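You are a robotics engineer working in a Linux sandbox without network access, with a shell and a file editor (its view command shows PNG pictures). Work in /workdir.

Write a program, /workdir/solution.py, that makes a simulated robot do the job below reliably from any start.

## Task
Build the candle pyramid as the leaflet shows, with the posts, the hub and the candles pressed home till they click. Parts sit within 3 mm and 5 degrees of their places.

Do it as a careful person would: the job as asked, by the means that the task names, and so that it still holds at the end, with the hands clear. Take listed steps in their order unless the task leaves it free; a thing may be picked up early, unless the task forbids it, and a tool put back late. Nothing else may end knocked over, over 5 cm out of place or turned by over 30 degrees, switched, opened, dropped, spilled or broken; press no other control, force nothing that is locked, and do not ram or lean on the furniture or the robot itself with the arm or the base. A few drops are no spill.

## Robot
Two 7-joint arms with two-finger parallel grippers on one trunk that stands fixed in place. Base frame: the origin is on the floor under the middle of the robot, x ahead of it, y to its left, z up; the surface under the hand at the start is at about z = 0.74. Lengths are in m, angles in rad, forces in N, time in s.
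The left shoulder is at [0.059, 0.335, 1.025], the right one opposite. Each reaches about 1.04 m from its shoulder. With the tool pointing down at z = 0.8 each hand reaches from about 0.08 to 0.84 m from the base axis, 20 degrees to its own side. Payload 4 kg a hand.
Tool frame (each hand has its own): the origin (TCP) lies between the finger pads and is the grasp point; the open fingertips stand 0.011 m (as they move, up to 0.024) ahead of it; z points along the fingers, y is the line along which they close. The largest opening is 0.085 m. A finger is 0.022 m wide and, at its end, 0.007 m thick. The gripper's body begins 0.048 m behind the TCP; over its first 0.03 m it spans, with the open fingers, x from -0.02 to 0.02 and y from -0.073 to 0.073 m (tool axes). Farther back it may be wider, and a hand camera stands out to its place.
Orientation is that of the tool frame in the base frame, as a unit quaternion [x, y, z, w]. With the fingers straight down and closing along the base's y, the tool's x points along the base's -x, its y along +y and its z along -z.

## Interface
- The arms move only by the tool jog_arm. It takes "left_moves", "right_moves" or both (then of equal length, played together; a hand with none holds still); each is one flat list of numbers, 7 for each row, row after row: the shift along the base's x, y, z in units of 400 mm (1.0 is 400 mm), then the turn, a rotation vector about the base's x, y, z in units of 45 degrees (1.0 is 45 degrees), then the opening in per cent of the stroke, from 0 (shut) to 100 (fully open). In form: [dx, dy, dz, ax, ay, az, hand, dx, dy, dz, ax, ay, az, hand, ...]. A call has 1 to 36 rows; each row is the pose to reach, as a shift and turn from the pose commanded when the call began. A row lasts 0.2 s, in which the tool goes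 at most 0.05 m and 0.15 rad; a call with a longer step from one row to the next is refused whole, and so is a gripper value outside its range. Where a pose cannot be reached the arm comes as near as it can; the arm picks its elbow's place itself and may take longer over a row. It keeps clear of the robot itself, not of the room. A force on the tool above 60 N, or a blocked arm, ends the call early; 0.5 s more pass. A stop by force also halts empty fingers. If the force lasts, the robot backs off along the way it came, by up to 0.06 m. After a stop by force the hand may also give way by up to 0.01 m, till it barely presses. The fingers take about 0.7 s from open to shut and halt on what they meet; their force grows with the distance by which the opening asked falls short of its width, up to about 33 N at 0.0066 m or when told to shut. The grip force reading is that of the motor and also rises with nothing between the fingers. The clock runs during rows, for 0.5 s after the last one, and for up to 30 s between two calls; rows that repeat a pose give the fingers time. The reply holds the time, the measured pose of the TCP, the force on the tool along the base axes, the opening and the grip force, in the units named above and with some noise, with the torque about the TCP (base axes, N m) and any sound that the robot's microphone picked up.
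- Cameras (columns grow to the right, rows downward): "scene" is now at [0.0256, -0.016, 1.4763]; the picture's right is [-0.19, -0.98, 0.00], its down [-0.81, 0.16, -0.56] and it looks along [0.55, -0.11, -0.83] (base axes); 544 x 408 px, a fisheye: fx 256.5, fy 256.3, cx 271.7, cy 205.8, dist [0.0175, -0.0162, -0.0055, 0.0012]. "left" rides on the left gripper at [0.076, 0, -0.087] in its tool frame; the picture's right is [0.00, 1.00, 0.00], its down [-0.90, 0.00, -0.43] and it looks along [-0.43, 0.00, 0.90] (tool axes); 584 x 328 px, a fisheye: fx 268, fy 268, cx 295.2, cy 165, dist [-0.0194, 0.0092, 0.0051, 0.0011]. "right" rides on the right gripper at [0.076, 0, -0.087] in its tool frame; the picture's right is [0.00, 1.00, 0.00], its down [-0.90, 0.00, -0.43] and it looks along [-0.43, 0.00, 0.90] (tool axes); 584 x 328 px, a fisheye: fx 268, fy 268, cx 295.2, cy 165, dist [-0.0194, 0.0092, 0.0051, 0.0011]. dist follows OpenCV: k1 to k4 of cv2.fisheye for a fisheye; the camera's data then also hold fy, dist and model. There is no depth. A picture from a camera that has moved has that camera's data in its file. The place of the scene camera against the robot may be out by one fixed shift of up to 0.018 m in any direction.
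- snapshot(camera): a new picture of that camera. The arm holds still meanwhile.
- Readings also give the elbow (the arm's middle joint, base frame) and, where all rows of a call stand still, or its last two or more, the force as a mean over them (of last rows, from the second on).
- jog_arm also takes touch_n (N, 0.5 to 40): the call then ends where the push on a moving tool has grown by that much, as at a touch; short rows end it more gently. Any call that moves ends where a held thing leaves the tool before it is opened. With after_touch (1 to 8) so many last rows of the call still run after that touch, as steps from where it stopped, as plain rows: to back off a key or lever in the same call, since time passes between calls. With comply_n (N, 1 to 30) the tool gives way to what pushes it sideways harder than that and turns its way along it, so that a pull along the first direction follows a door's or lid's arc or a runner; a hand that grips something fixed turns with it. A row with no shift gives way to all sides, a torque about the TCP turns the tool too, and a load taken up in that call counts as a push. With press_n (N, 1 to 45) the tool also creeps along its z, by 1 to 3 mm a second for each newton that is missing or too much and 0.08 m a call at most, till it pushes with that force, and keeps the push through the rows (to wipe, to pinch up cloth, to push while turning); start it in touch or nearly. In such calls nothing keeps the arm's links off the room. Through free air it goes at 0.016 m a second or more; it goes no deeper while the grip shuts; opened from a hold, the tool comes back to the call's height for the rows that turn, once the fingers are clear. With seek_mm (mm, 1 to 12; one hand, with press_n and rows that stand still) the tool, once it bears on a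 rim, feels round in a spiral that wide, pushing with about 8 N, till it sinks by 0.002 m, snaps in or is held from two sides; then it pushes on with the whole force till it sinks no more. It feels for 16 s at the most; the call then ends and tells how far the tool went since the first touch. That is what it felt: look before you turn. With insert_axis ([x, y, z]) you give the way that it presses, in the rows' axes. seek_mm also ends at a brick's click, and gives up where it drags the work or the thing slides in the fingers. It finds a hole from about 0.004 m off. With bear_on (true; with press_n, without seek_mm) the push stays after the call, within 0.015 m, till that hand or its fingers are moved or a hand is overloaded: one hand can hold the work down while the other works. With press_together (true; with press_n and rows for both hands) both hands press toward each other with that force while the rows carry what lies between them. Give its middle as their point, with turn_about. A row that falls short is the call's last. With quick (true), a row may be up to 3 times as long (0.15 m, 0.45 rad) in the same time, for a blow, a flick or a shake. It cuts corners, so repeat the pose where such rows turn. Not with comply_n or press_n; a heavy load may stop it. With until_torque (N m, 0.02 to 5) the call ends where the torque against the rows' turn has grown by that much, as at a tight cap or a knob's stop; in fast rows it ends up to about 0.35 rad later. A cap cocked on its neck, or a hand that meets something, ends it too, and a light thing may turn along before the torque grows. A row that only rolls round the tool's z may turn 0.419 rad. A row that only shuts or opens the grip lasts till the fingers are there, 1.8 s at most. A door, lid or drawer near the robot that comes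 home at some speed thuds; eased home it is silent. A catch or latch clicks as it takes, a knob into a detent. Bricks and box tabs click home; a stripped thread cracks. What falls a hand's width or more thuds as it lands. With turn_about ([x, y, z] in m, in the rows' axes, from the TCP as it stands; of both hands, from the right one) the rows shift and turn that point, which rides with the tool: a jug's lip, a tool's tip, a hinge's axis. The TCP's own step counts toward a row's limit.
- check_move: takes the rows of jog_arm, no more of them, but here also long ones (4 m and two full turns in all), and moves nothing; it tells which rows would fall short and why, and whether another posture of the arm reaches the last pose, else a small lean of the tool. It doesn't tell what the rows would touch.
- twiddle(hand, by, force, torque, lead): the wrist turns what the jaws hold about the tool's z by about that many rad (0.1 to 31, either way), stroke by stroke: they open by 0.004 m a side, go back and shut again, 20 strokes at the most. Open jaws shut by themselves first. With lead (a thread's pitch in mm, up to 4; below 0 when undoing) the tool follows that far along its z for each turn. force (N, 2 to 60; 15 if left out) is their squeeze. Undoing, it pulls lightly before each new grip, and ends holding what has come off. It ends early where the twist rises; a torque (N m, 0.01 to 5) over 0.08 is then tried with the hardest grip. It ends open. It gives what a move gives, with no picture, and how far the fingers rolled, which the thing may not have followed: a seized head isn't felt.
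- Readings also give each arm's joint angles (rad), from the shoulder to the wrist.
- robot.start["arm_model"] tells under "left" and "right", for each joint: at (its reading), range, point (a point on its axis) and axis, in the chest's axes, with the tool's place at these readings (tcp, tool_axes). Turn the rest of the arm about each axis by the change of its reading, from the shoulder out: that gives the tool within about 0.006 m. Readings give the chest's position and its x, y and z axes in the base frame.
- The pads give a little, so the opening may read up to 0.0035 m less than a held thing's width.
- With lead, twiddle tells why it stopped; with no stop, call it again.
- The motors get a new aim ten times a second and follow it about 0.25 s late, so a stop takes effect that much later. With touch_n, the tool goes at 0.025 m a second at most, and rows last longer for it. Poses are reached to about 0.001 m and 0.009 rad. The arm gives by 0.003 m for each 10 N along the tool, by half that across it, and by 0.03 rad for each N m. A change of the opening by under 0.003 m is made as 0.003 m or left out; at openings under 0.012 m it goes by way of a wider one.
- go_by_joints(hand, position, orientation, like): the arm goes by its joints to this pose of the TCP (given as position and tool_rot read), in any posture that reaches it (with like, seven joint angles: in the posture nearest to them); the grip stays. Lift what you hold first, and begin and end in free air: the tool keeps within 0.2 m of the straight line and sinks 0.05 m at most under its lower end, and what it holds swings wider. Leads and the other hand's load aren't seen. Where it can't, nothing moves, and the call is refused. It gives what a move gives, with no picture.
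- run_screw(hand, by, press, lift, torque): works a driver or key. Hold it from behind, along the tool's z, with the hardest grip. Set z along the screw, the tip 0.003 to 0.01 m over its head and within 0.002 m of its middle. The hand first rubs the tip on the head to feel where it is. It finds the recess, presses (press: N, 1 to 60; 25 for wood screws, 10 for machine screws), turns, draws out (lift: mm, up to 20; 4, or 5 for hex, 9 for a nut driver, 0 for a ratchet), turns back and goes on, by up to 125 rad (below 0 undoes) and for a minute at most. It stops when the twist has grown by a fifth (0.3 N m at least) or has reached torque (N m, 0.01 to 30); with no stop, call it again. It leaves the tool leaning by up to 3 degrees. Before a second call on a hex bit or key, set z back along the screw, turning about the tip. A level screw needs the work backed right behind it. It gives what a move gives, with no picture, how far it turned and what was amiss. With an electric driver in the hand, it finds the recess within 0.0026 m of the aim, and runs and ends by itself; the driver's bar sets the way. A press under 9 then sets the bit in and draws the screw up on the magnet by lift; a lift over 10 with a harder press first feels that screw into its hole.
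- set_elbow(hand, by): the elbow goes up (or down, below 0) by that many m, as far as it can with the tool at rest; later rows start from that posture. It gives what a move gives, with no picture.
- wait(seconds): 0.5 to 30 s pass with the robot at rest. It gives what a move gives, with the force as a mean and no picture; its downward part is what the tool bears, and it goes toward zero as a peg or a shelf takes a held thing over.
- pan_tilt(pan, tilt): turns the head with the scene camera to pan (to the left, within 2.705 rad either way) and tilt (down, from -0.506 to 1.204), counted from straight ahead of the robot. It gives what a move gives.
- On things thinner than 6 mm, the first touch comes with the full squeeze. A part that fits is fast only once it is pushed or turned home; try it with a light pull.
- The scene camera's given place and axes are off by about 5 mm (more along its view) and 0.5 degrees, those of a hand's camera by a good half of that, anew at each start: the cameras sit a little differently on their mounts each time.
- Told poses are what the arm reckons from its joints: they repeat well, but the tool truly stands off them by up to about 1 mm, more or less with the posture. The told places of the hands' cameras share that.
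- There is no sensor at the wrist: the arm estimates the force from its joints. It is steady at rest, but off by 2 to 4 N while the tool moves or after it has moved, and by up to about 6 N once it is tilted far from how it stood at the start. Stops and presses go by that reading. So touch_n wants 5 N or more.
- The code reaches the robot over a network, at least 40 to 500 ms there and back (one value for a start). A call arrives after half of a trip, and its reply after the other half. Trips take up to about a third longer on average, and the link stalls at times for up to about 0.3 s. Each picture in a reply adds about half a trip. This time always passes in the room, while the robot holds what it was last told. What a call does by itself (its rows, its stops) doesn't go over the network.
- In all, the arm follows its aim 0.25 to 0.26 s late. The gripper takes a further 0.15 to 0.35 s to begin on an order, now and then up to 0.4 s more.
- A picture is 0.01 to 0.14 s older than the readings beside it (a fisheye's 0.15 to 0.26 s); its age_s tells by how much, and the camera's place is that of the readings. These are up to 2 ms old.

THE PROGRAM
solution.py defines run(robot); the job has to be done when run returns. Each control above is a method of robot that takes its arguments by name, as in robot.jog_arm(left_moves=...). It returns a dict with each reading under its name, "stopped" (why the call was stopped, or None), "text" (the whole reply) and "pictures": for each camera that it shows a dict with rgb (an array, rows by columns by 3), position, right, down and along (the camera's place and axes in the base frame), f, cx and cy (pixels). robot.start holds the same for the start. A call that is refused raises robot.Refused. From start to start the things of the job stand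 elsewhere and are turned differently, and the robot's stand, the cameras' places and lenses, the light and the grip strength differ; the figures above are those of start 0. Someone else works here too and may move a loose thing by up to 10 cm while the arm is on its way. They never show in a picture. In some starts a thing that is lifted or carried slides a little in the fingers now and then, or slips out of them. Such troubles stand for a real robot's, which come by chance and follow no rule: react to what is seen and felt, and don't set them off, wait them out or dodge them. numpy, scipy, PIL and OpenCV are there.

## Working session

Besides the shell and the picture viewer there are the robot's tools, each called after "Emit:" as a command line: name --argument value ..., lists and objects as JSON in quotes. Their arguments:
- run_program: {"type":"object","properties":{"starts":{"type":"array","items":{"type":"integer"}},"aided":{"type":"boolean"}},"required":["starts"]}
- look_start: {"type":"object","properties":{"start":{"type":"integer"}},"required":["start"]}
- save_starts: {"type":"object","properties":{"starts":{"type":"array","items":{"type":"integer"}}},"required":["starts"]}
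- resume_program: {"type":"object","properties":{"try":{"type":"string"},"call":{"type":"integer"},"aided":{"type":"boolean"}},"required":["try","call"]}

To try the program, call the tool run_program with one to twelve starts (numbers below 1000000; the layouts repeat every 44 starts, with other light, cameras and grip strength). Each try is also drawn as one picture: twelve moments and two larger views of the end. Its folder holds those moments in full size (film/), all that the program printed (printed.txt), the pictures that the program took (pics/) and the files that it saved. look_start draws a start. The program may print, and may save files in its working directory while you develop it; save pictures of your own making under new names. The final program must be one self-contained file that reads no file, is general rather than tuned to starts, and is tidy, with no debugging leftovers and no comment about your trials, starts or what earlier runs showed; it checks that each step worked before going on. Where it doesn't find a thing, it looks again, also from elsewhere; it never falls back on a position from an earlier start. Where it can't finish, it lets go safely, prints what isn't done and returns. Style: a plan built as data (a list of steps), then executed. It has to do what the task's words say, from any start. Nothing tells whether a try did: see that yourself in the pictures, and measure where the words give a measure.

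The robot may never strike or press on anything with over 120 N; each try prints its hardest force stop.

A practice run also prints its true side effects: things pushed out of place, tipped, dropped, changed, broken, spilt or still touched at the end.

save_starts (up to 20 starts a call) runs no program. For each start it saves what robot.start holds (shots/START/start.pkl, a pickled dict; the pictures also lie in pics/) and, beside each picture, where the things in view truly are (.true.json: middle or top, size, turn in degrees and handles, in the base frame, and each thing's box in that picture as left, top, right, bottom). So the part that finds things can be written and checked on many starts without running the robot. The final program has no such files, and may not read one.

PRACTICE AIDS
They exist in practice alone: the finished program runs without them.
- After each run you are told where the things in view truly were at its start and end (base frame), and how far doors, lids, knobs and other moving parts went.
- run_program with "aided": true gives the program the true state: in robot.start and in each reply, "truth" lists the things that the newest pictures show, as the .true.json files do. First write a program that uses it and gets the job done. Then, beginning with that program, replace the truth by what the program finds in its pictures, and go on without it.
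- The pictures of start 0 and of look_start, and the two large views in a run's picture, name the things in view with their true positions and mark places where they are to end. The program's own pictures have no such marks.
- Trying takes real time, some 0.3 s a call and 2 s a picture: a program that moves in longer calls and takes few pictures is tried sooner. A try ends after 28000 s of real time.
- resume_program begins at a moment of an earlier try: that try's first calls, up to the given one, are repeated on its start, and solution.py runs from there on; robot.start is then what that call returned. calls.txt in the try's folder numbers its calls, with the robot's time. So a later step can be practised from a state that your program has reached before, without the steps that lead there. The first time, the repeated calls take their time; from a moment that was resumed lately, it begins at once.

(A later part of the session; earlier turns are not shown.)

```bash
cd /workdir; ls -R runs/004_start0 | head -90; cat runs/004_start0/calls.txt | head -8; cat > mont.py <<'E'
import sys,cv2,numpy as np
# mont.py out scale cols files...
out,sc,cols=sys.argv[1],float(sys.argv[2]),int(sys.argv[3])
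ims=[]
for f in sys.argv[4:]:
    a=cv2.resize(cv2.imread(f),None,fx=sc,fy=sc,interpolation=cv2.INTER_CUBIC if sc>=1 else cv2.INTER_AREA)
    cv2.putText(a,'/'.join(f.split('/')[-3:]),(4,14),0,0.45,(0,255,255),1); ims.append(a)
h=max(a.shape[0] for a in ims); w=max(a.shape[1] for a in ims)
ims=[np.pad(a,((0,h-a.shape[0]),(0,w-a.shape[1]),(0,0))) for a in ims]
while len(ims)%cols: ims.append(ims[0]*0)
cv2.imwrite(out,np.vstack([np.hstack(ims[i:i+cols]) for i in range(0,len(ims),cols)]))
E
```

```text
runs/004_start0:
calls.txt
film
film.png
pics
printed.txt
solution.py

runs/004_start0/film:
00_0s.png
01_5s.png
02_5s.png
03_10s.png
04_10s.png
05_15s.png
06_15s.png
07_21s.png
08_21s.png
09_28s.png
10_28s.png
11_30s.png

runs/004_start0/pics:
000_left.json
000_left.png
000_right.json
000_right.png
000_scene.json
000_scene.png
002_right.json
002_right.png
004_right.json
004_right.png
006_right.json
006_right.png
009_right.json
009_right.png
011_right.json
011_right.png
013_right.json
013_right.png
016_right.json
016_right.png
018_right.json
018_right.png
020_right.json
020_right.png
023_right.json
023_right.png
026_left.json
026_left.png
029_left.json
029_left.png
031_left.json
031_left.png
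033_left.json
033_left.png
036_left.json
036_left.png
038_left.json
038_left.png
1 1.6 s jog_arm
2 1.6 s snapshot
3 3.0 s jog_arm
4 3.0 s snapshot
5 4.2 s jog_arm
6 4.3 s snapshot
7 5.3 s jog_arm
8 5.4 s snapshot
```

```bash
cd /workdir; P=runs/004_start0/pics; python3 mont.py v/a.png 2.4 1 $P/002_right.png $P/004_right.png;  python3 mont.py v/b.png 2.4 1 $P/006_right.png $P/009_right.png
```

```text
(no output)
```

View /workdir/v/a.png

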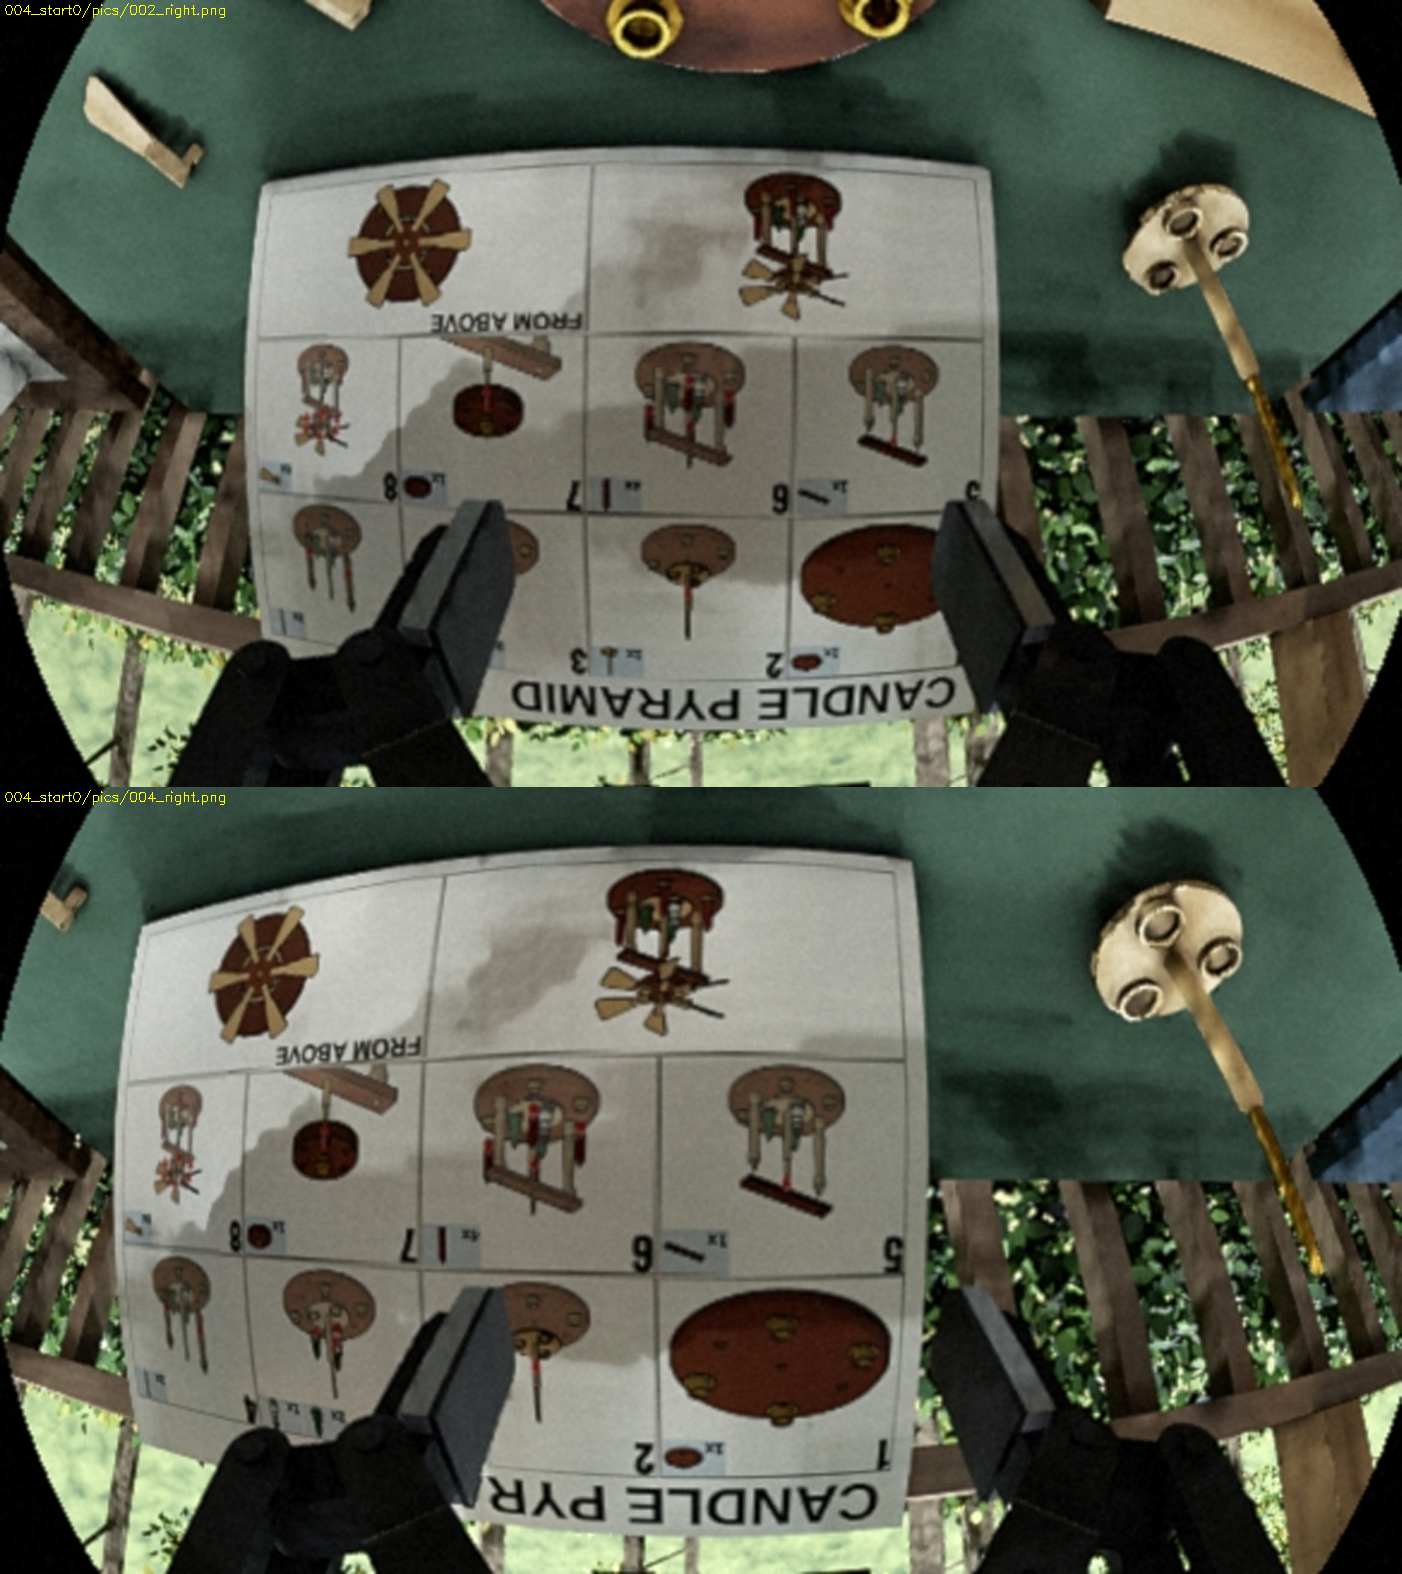

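```bash
cd /workdir; P=runs/004_start0/pics; python3 - <<'E'
import cv2,numpy as np
P='/workdir/runs/004_start0/pics/'
ims=[cv2.resize(cv2.imread(P+f)[::-1,::-1],None,fx=2.2,fy=2.2,interpolation=cv2.INTER_CUBIC) for f in ['009_right.png','011_right.png']]
cv2.imwrite('/workdir/v/b.png',np.vstack(ims))
E
python3 mont.py v/a.png 1.5 2 $P/013_right.png $P/016_right.png $P/018_right.png $P/020_right.png $P/023_right.png $P/026_left.png; python3 mont.py v/c.png 1.5 2 $P/029_left.png $P/031_left.png $P/033_left.png $P/036_left.png $P/038_left.png
```

```text
(no output)
```

View /workdir/v/b.png

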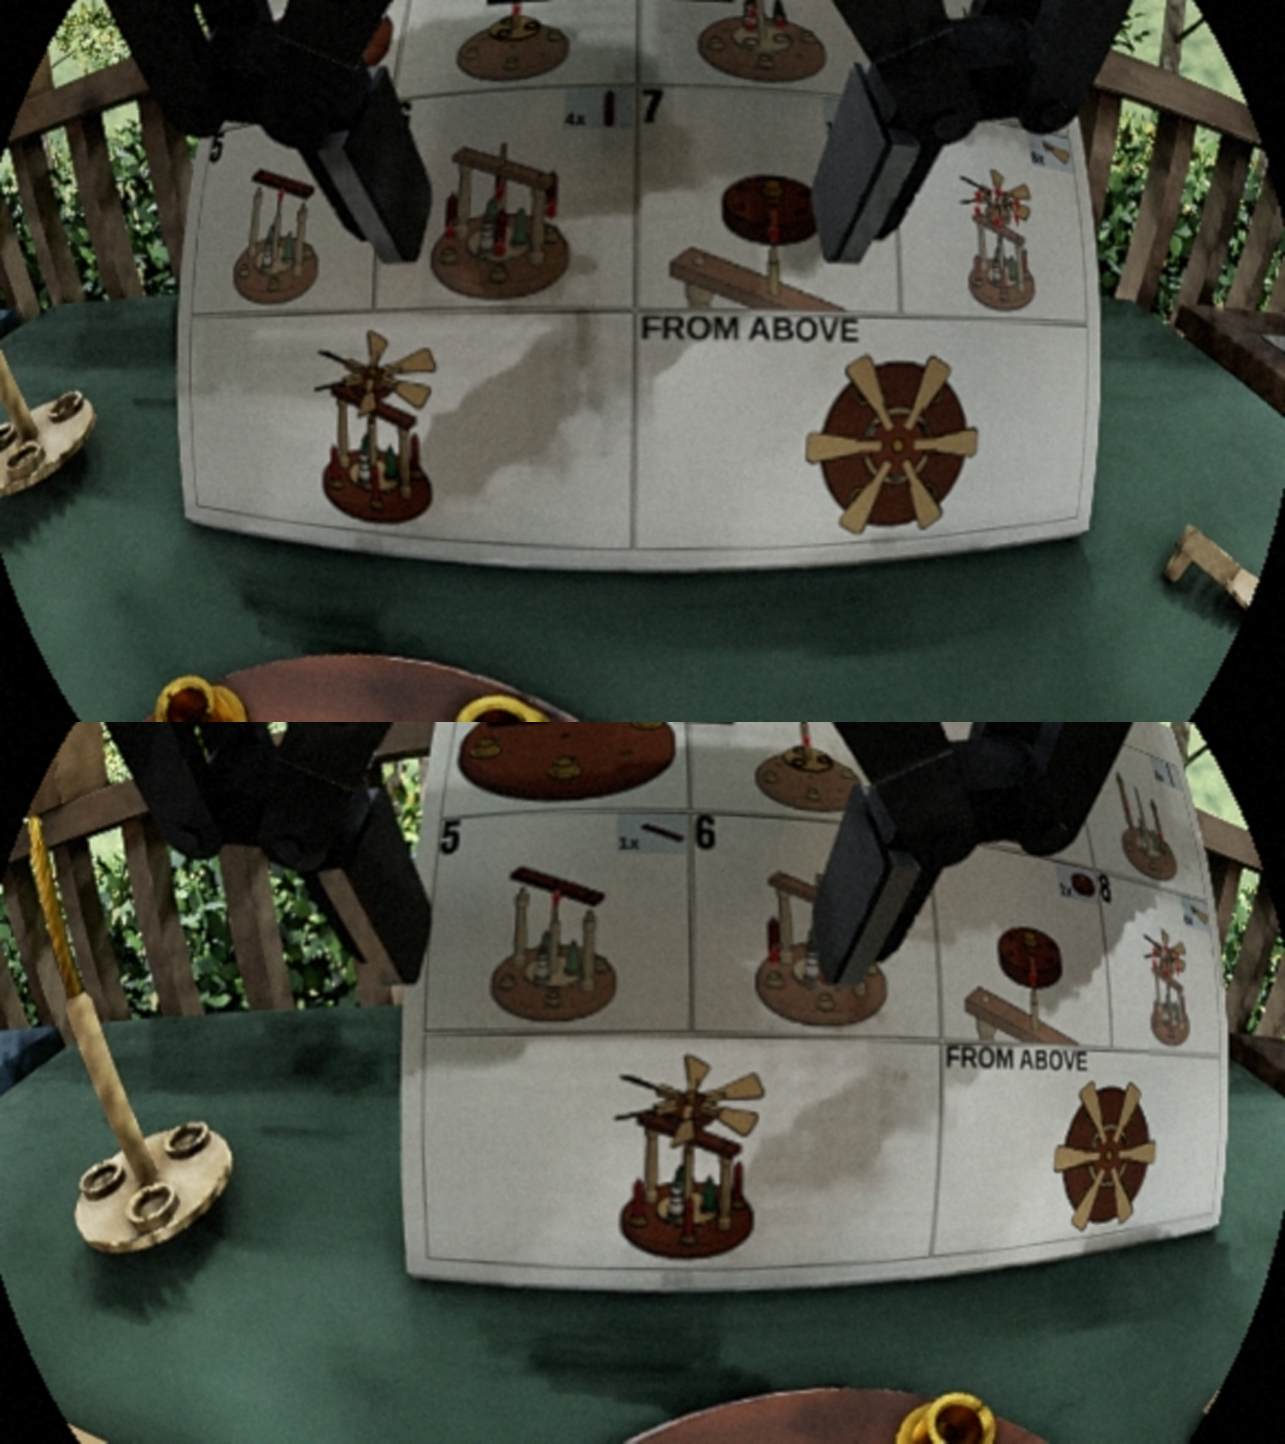

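View /workdir/v/a.png

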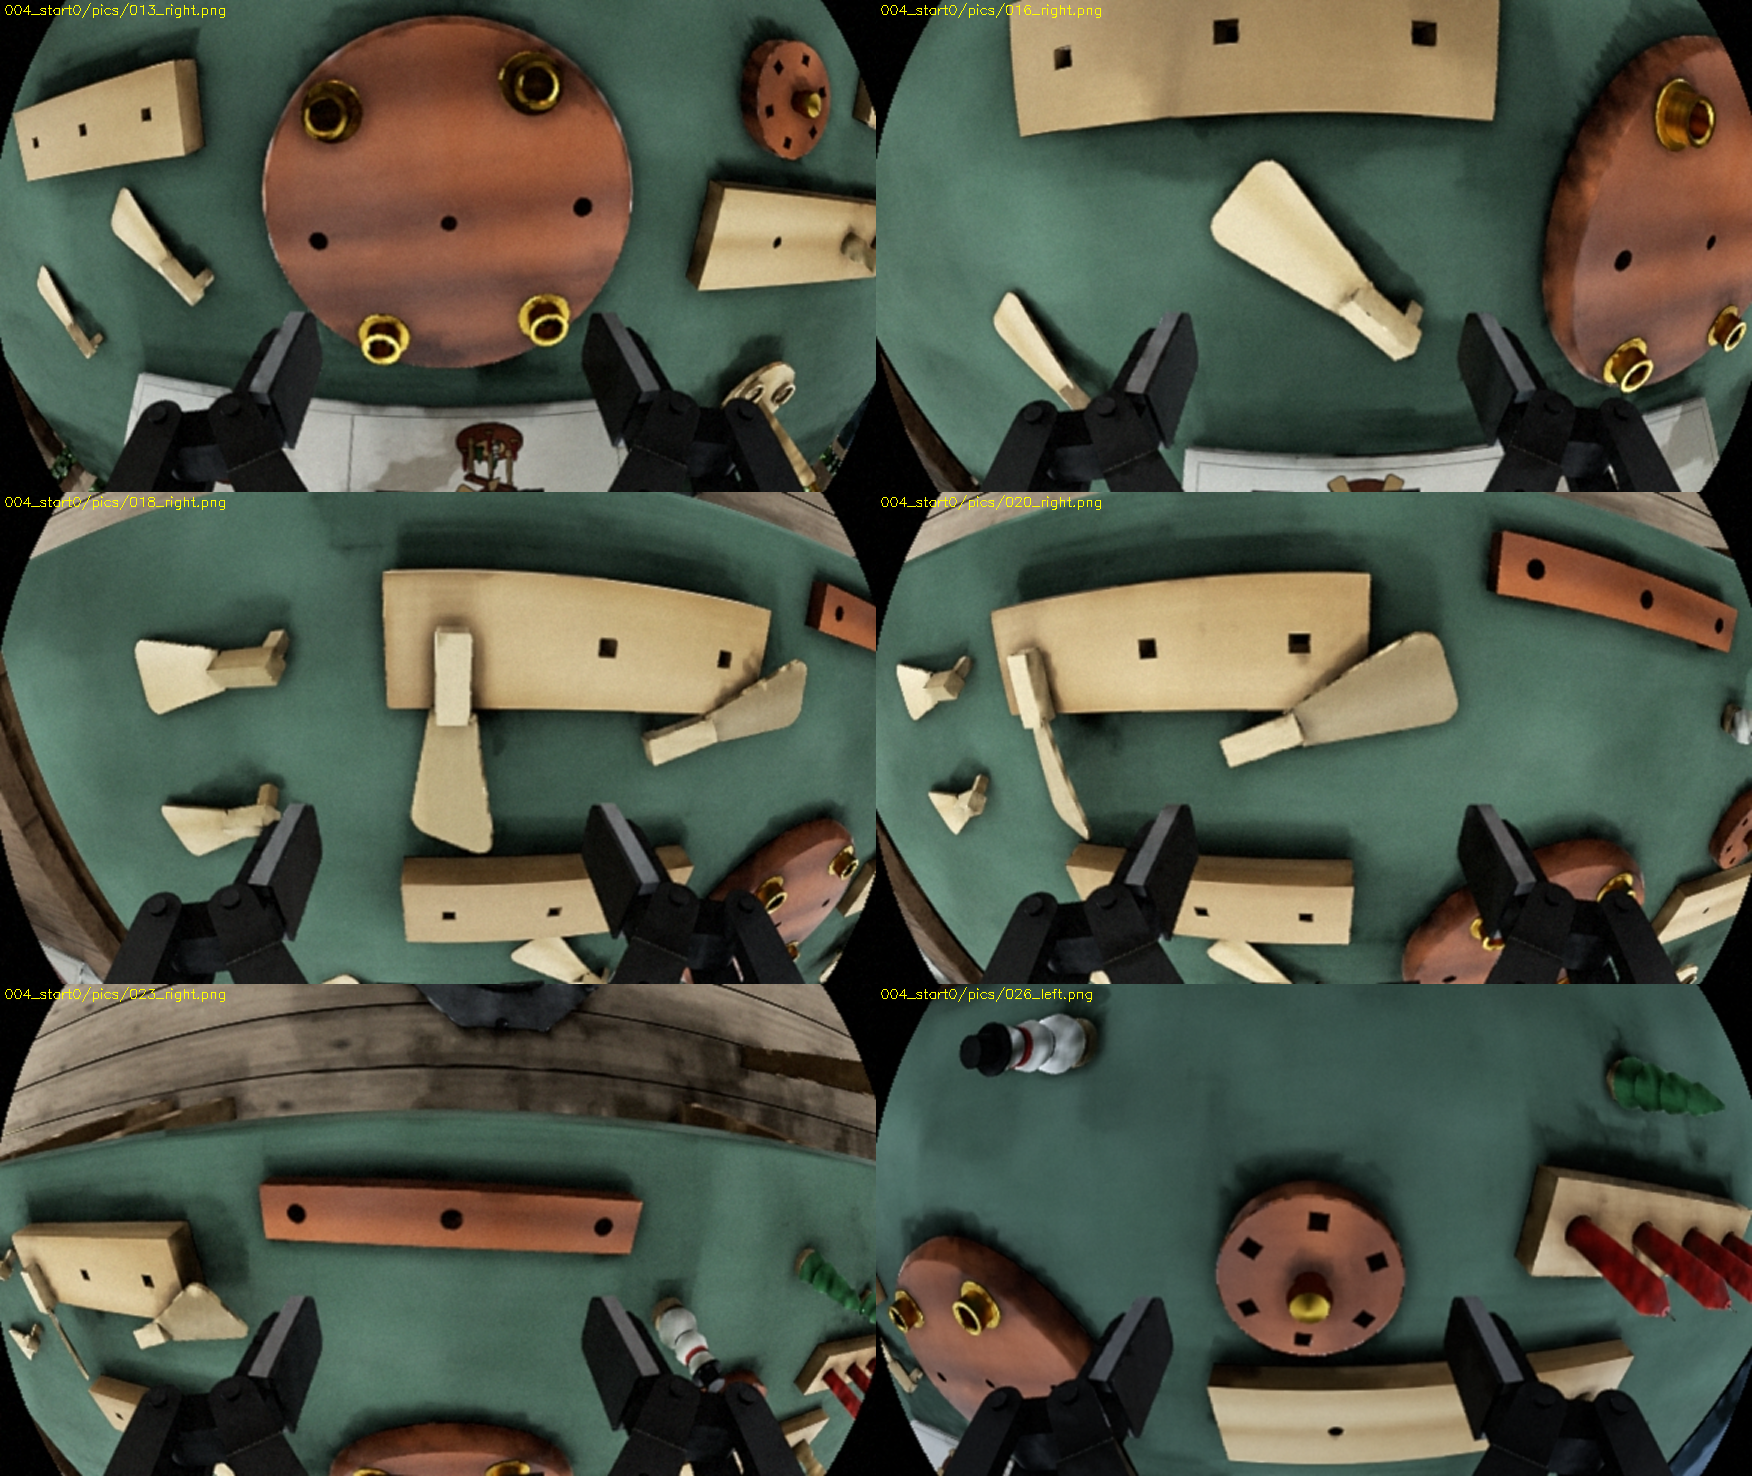

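View /workdir/v/c.png

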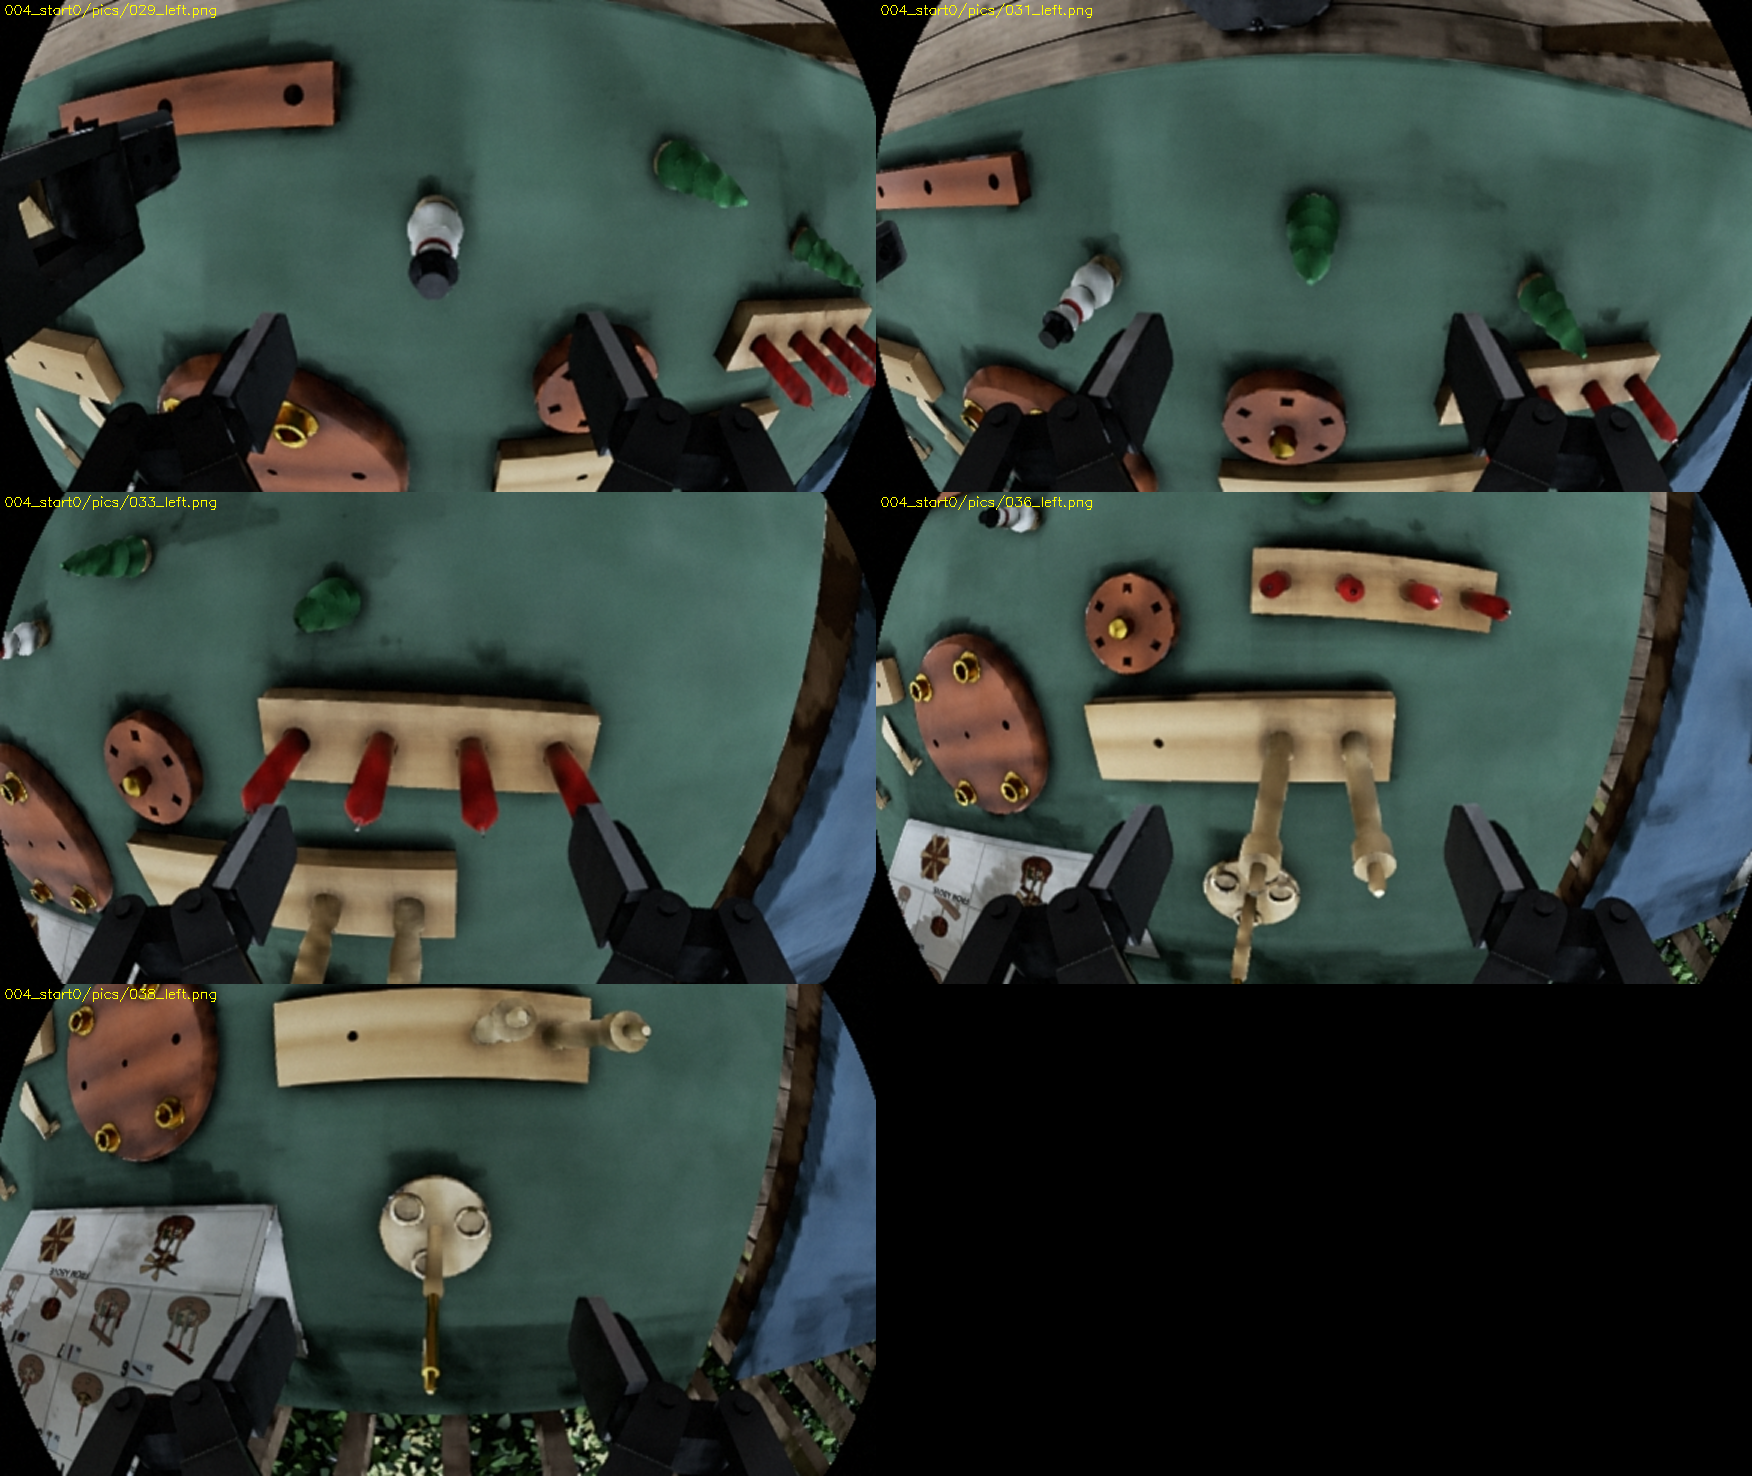

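```bash
cd /workdir; python3 - <<'E'
import cv2,numpy as np
ims=[cv2.resize(cv2.imread(f'shots/{s}/pics/000_scene.png')[90:310,100:460],None,fx=1.3,fy=1.3,interpolation=cv2.INTER_CUBIC) for s in range(20)]
cv2.imwrite('v/a.png',np.vstack([np.hstack(ims[i:i+4]) for i in range(0,20,4)]))
import json,pickle
from collections import defaultdict
D=defaultdict(list)
for s in range(20):
    T={}
    for c in ['scene','right','left']:
        for t in json.load(open(f'/workdir/shots/{s}/pics/000_{c}.true.json'))['things']:
            T[(t['name'],tuple(t['centre']))]=t
    for t in T.values(): D[t['name']].append(t)
    st=pickle.load(open(f'shots/{s}/start.pkl','rb'))
    print(s,[(t['tilt'],t['centre'][2]) for t in T.values() if t['name']=='wooden vane'],st['pictures']['left']['f'],st['pictures']['left']['rgb'].shape,st['chest position'])
for k,v in D.items():
    c=np.array([t['centre'] for t in v]); print(k,c.min(0),c.max(0),set(t['tilt'] for t in v),set(tuple(t['size']) for t in v))
print([t['yaw'] for t in D['pyramid base']]);print([t['yaw'] for t in D['cross beam']])
E
pip list 2>/dev/null; which gcc cc g++ clang
```

```text
0 [(18, 0.759), (32, 0.747), (2, 0.764), (32, 0.747), (32, 0.747), (32, 0.747)] 268.0 (328, 584, 3) [0.0001, -0.0003, 1.0247]
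1 [(2, 0.764), (18, 0.76), (32, 0.747), (32, 0.747), (2, 0.764), (32, 0.747)] 268.0 (328, 584, 3) [0.0, 0.0, 1.0248]
2 [(32, 0.747), (32, 0.747), (2, 0.764), (32, 0.747), (32, 0.747), (32, 0.747)] 268.0 (328, 584, 3) [0.0, -0.0001, 1.0249]
3 [(8, 0.752), (32, 0.747), (2, 0.764), (32, 0.747), (32, 0.747), (32, 0.747)] 268.0 (328, 584, 3) [0.0, 0.0001, 1.0248]
4 [(2, 0.764), (2, 0.764), (2, 0.764), (32, 0.747), (32, 0.747), (11, 0.753)] 268.0 (328, 584, 3) [0.0002, -0.0001, 1.0247]
5 [(32, 0.747), (2, 0.764), (32, 0.747), (77, 0.751), (32, 0.747), (32, 0.747)] 268.0 (328, 584, 3) [-0.0001, -0.0, 1.0248]
6 [(32, 0.747), (2, 0.764), (32, 0.747), (32, 0.747), (32, 0.747), (32, 0.747)] 268.0 (328, 584, 3) [-0.0001, -0.0, 1.0248]
7 [(32, 0.747), (2, 0.764), (32, 0.747), (32, 0.747), (2, 0.764), (32, 0.747)] 268.0 (328, 584, 3) [0.0002, 0.0, 1.0249]
8 [(2, 0.764), (32, 0.747), (2, 0.764), (2, 0.764), (2, 0.764), (32, 0.747)] 268.0 (328, 584, 3) [-0.0001, -0.0001, 1.0248]
9 [(32, 0.747), (32, 0.747), (2, 0.764), (32, 0.747), (32, 0.747), (32, 0.747)] 268.0 (328, 584, 3) [0.0, 0.0001, 1.0249]
10 [(32, 0.747), (32, 0.747), (32, 0.747), (32, 0.747), (32, 0.747), (32, 0.747)] 268.0 (328, 584, 3) [-0.0, -0.0001, 1.0247]
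11 [(2, 0.764), (32, 0.747), (32, 0.747), (167, 0.751), (32, 0.747), (32, 0.747)] 268.0 (328, 584, 3) [-0.0001, -0.0, 1.0248]
12 [(2, 0.764), (2, 0.764), (32, 0.747), (32, 0.747), (32, 0.747), (32, 0.747)] 268.0 (328, 584, 3) [-0.0002, 0.0, 1.0247]
13 [(2, 0.764), (2, 0.764), (32, 0.747), (32, 0.747), (32, 0.747), (32, 0.747)] 268.0 (328, 584, 3) [0.0, 0.0, 1.0248]
14 [(2, 0.764), (2, 0.764), (32, 0.747), (32, 0.747), (32, 0.747), (32, 0.747)] 268.0 (328, 584, 3) [-0.0001, -0.0, 1.0249]
15 [(9, 0.752), (32, 0.747), (32, 0.747), (32, 0.747), (32, 0.747), (19, 0.76)] 268.0 (328, 584, 3) [0.0, 0.0, 1.0247]
16 [(32, 0.747), (77, 0.751), (32, 0.747), (32, 0.747), (2, 0.764), (2, 0.764)] 268.0 (328, 584, 3) [0.0, -0.0001, 1.0248]
17 [(10, 0.753), (32, 0.747), (2, 0.764), (32, 0.747), (32, 0.747), (32, 0.747)] 268.0 (328, 584, 3) [-0.0, 0.0, 1.0247]
18 [(32, 0.747), (22, 0.758), (32, 0.747), (32, 0.747), (2, 0.764), (2, 0.764)] 268.0 (328, 584, 3) [0.0, -0.0001, 1.0249]
19 [(32, 0.747), (32, 0.747), (9, 0.752), (2, 0.764), (2, 0.764), (2, 0.764)] 268.0 (328, 584, 3) [0.0, -0.0001, 1.0248]
pyramid base [ 0.487 -0.146  0.759] [0.7   0.063 0.759] {0} {(0.2, 0.2, 0.038)}
stage spindle [0.329 0.076 0.841] [0.948 0.477 0.845] {0} {(0.094, 0.094, 0.203)}
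snowman [ 0.293 -0.241  0.771] [0.748 0.364 0.771] {0} {(0.023, 0.023, 0.063)}
fir tree [ 0.309 -0.201  0.77 ] [0.887 0.493 0.77 ] {0} {(0.024, 0.024, 0.06)}
cross beam [ 0.302 -0.154  0.746] [0.52  0.113 0.746] {0} {(0.17, 0.026, 0.012)}
wooden vane [ 0.276 -0.573  0.747] [0.836 0.052 0.764] {32, 2, 167, 8, 9, 10, 11, 77, 18, 19, 22} {(0.094, 0.036, 0.03)}
turned post [0.542 0.159 0.827] [0.76  0.454 0.827] {0} {(0.02, 0.02, 0.165)}
vane hub [0.34  0.03  0.758] [0.606 0.436 0.758] {0} {(0.076, 0.076, 0.036)}
red candle [0.381 0.259 0.781] [0.667 0.502 0.781] {0} {(0.014, 0.014, 0.074)}
[-82.0, 85.0, -90.0, -96.0, -97.0, -96.0, -84.0, -92.0, -85.0, -97.0, -90.0, -89.0, -1.0, -86.0, 2.0, -5.0, -90.0, -91.0, -90.0, 164.0]
[88.0, -78.0, -101.0, -90.0, -81.0, -114.0, -91.0, -87.0, -88.0, 85.0, -89.0, -101.0, -96.0, 95.0, -76.0, -92.0, 63.0, -84.0, 85.0, 110.0]which: no gcc in (/usr/local/sbin:/usr/local/bin:/usr/sbin:/usr/bin:/sbin:/bin)
which: no cc in (/usr/local/sbin:/usr/local/bin:/usr/sbin:/usr/bin:/sbin:/bin)
which: no g++ in (/usr/local/sbin:/usr/local/bin:/usr/sbin:/usr/bin:/sbin:/bin)
which: no clang in (/usr/local/sbin:/usr/local/bin:/usr/sbin:/usr/bin:/sbin:/bin)
```

View /workdir/v/a.png

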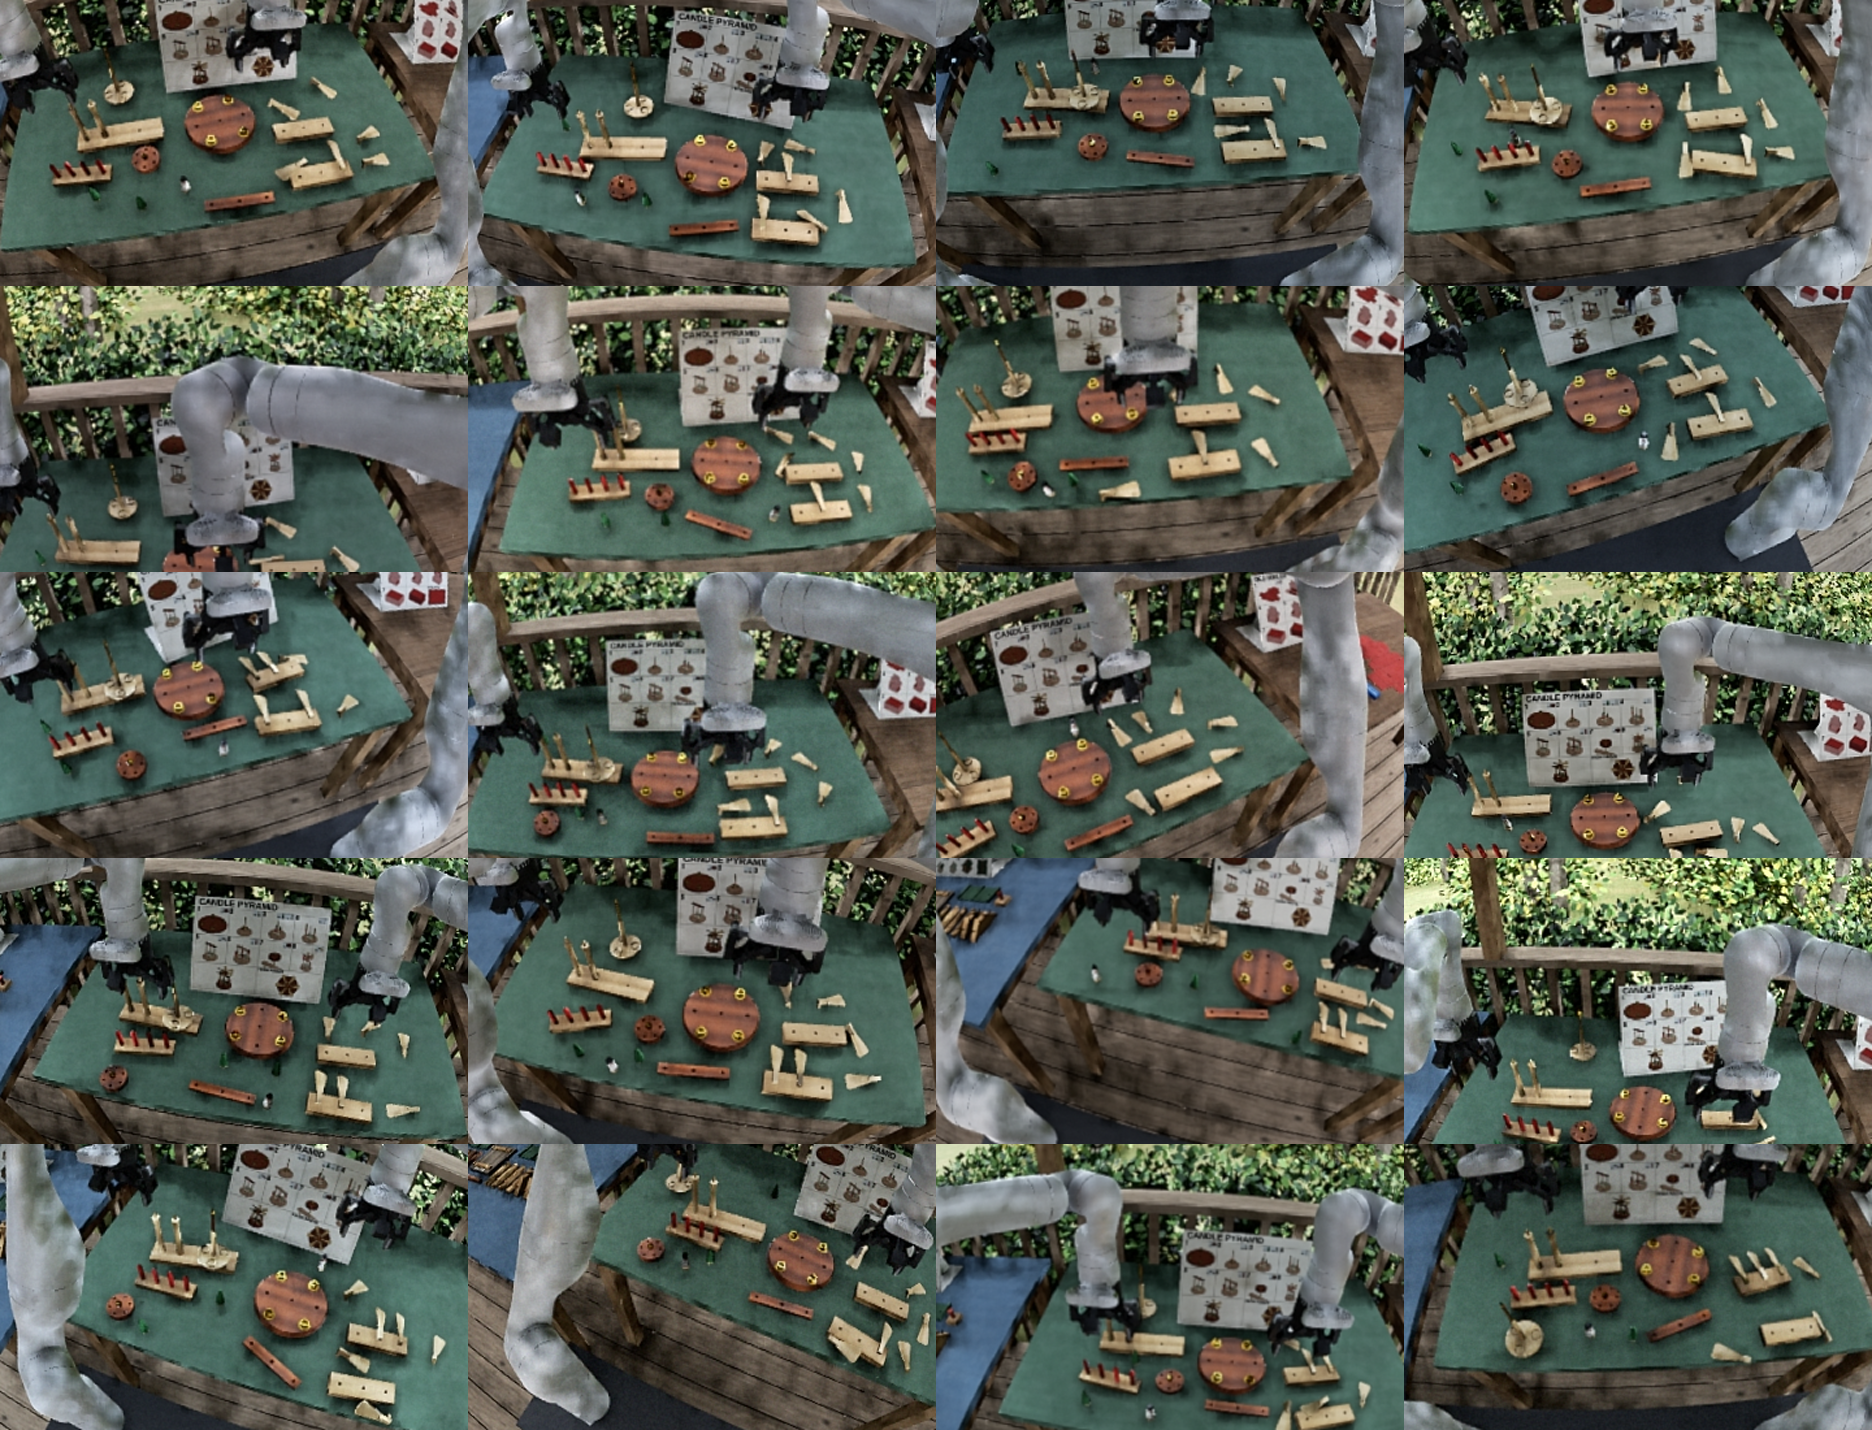

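```bash
cd /workdir; python3 -c "
import cv2
print(cv2.imread('runs/004_start0/film.png').shape, cv2.imread('runs/004_start0/film/07_21s.png').shape)"; pip list 2>/dev/null | head; python3 -V
```

```text
(1000, 1280, 3) (400, 640, 3)
Python 3.13.15
```

View /workdir/runs/004_start0/film.png

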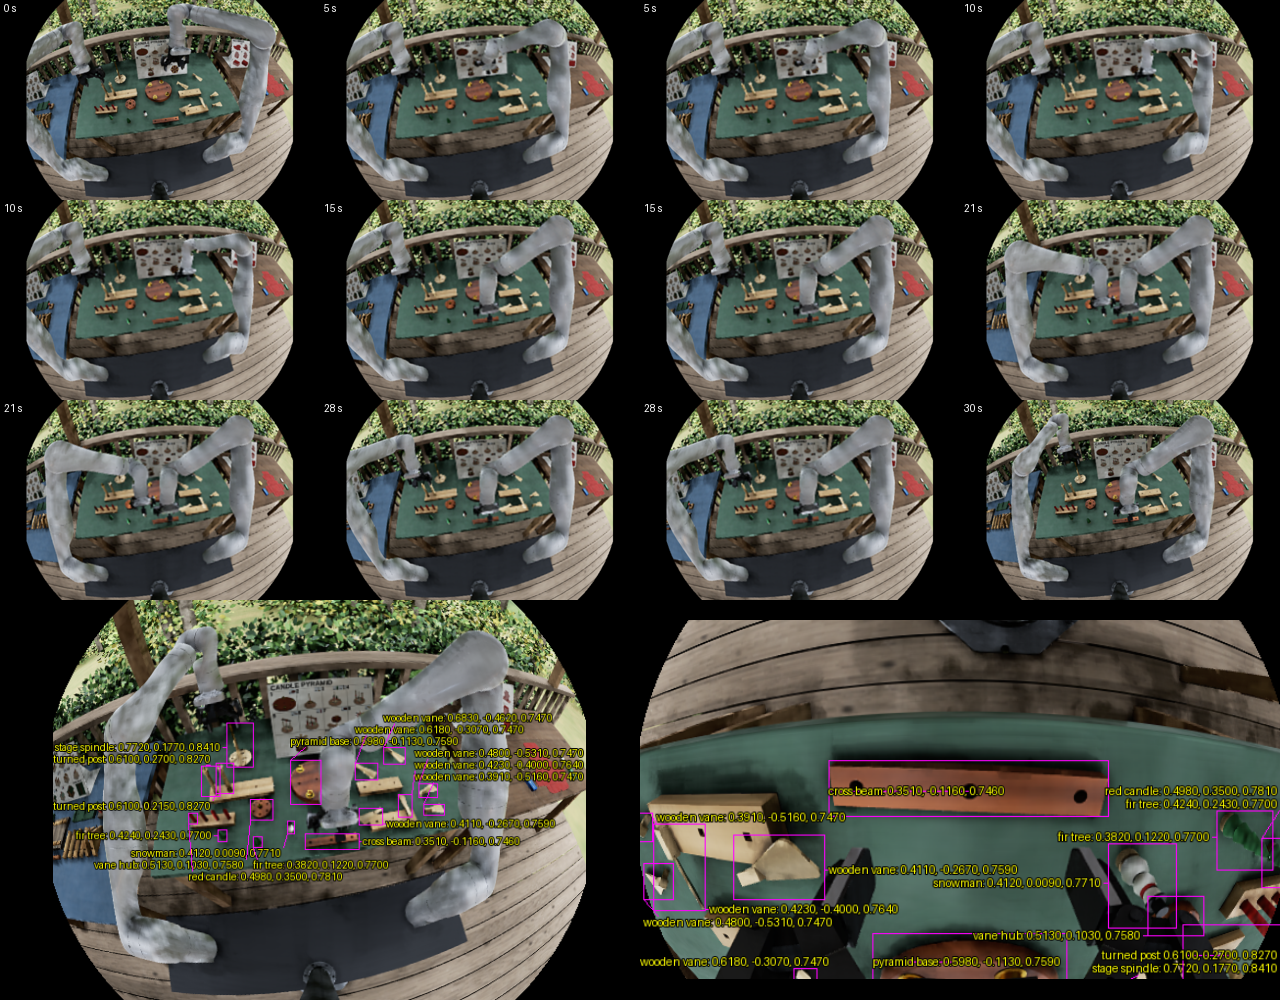

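```bash
mkdir -p /workdir/dev; cd /workdir/dev; cat > x0.py <<'E'
import numpy as np, cv2, pickle
from scipy.spatial.transform import Rotation as Rot
DOWN=Rot.from_quat([0,1,0,0])
def ori(yaw,pitch=0,roll=0):
    return Rot.from_euler('z',yaw,degrees=True)*Rot.from_euler('y',-pitch,degrees=True)*Rot.from_euler('x',roll,degrees=True)*DOWN
LOG=[]
class Arm:
    def __init__(s, robot, name):
        s.r=robot; s.n=name
        s.p=np.array(robot.start[name+'_position']); s.R=Rot.from_quat(robot.start[name+'_tool_rot']); s.g=100
    def go(s,p=None,R=None,g=None,step=0.04,hold=1,**k):
        R=s.R if R is None else R
        p=s.p if p is None else np.array(p,float)
        if g is not None: s.g=g
        d=p-s.p; w=(R*s.R.inv()).as_rotvec()
        n=int(max(1,np.ceil(np.linalg.norm(d)/step),np.ceil(np.linalg.norm(w)/0.13)))
        rows=[]
        for i in list(range(1,n+1))+[n]*hold: rows+=list(d*i/n/0.4)+list(w*i/n/(np.pi/4))+[s.g]
        o=s.r.jog_arm(**{s.n+'_moves':[float(x) for x in rows]},**k)
        s.p=p; s.R=R; s.o=o
        pm=np.array(o[s.n+'_position']); Rm=Rot.from_quat(o[s.n+'_tool_rot'])
        print(s.n,o['time'],p.round(4),'err',((pm-p)*1000).round(1),np.degrees((Rm*R.inv()).as_rotvec()).round(1),o[s.n+'_joint angles'],o[s.n+'_opening'],o[s.n+'_ft_force'],o['stopped'] or '',[ (a,o[a]) for a in o if 'sound' in a or 'hear' in a])
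        if o['stopped']: s.p=pm; s.R=Rm
        return o
    def snap(s,tag=''):
        o=s.r.snapshot(camera=s.n); pic=dict(o['pictures'][s.n]); pic.update(tag=tag,hand=s.n,truth=o.get('truth'))
        LOG.append(pic); print('  snap',len(LOG)-1,tag); pickle.dump(LOG,open('log.pkl','wb'))
    def look(s,tgt,yaw,pitch,dist,tag='',off=0):
        R=ori(yaw,pitch); a=np.radians(25.5-off)
        c=np.array(tgt)-R.apply([-np.sin(a),0,np.cos(a)])*dist
        s.go(c-R.apply([0.076,0,-0.087]),R); s.snap(tag)
E
cat > e1.py <<'E'
def run(robot):
    R=Arm(robot,'right'); L=Arm(robot,'left')
    B=np.array([0.598,-0.113,0.76])
    for A,sg in((R,1),(L,1)):
        if A is L: L.go((0.45,0.0,1.05),ori(0))
        for yaw in (0,60,120,180,240,300):
            A.go((0.55,-0.113,0.95),ori(sg*yaw))
            A.look(B,sg*yaw,0,0.21,'base',off=8)
        for yaw in (240,180,90,0): A.go((0.5,-0.113,1.0),ori(sg*yaw))
        if A is R: R.go((0.45,-0.4,1.0))
E
cat x0.py e1.py > ../solution.py
```

```text
(no output)
```

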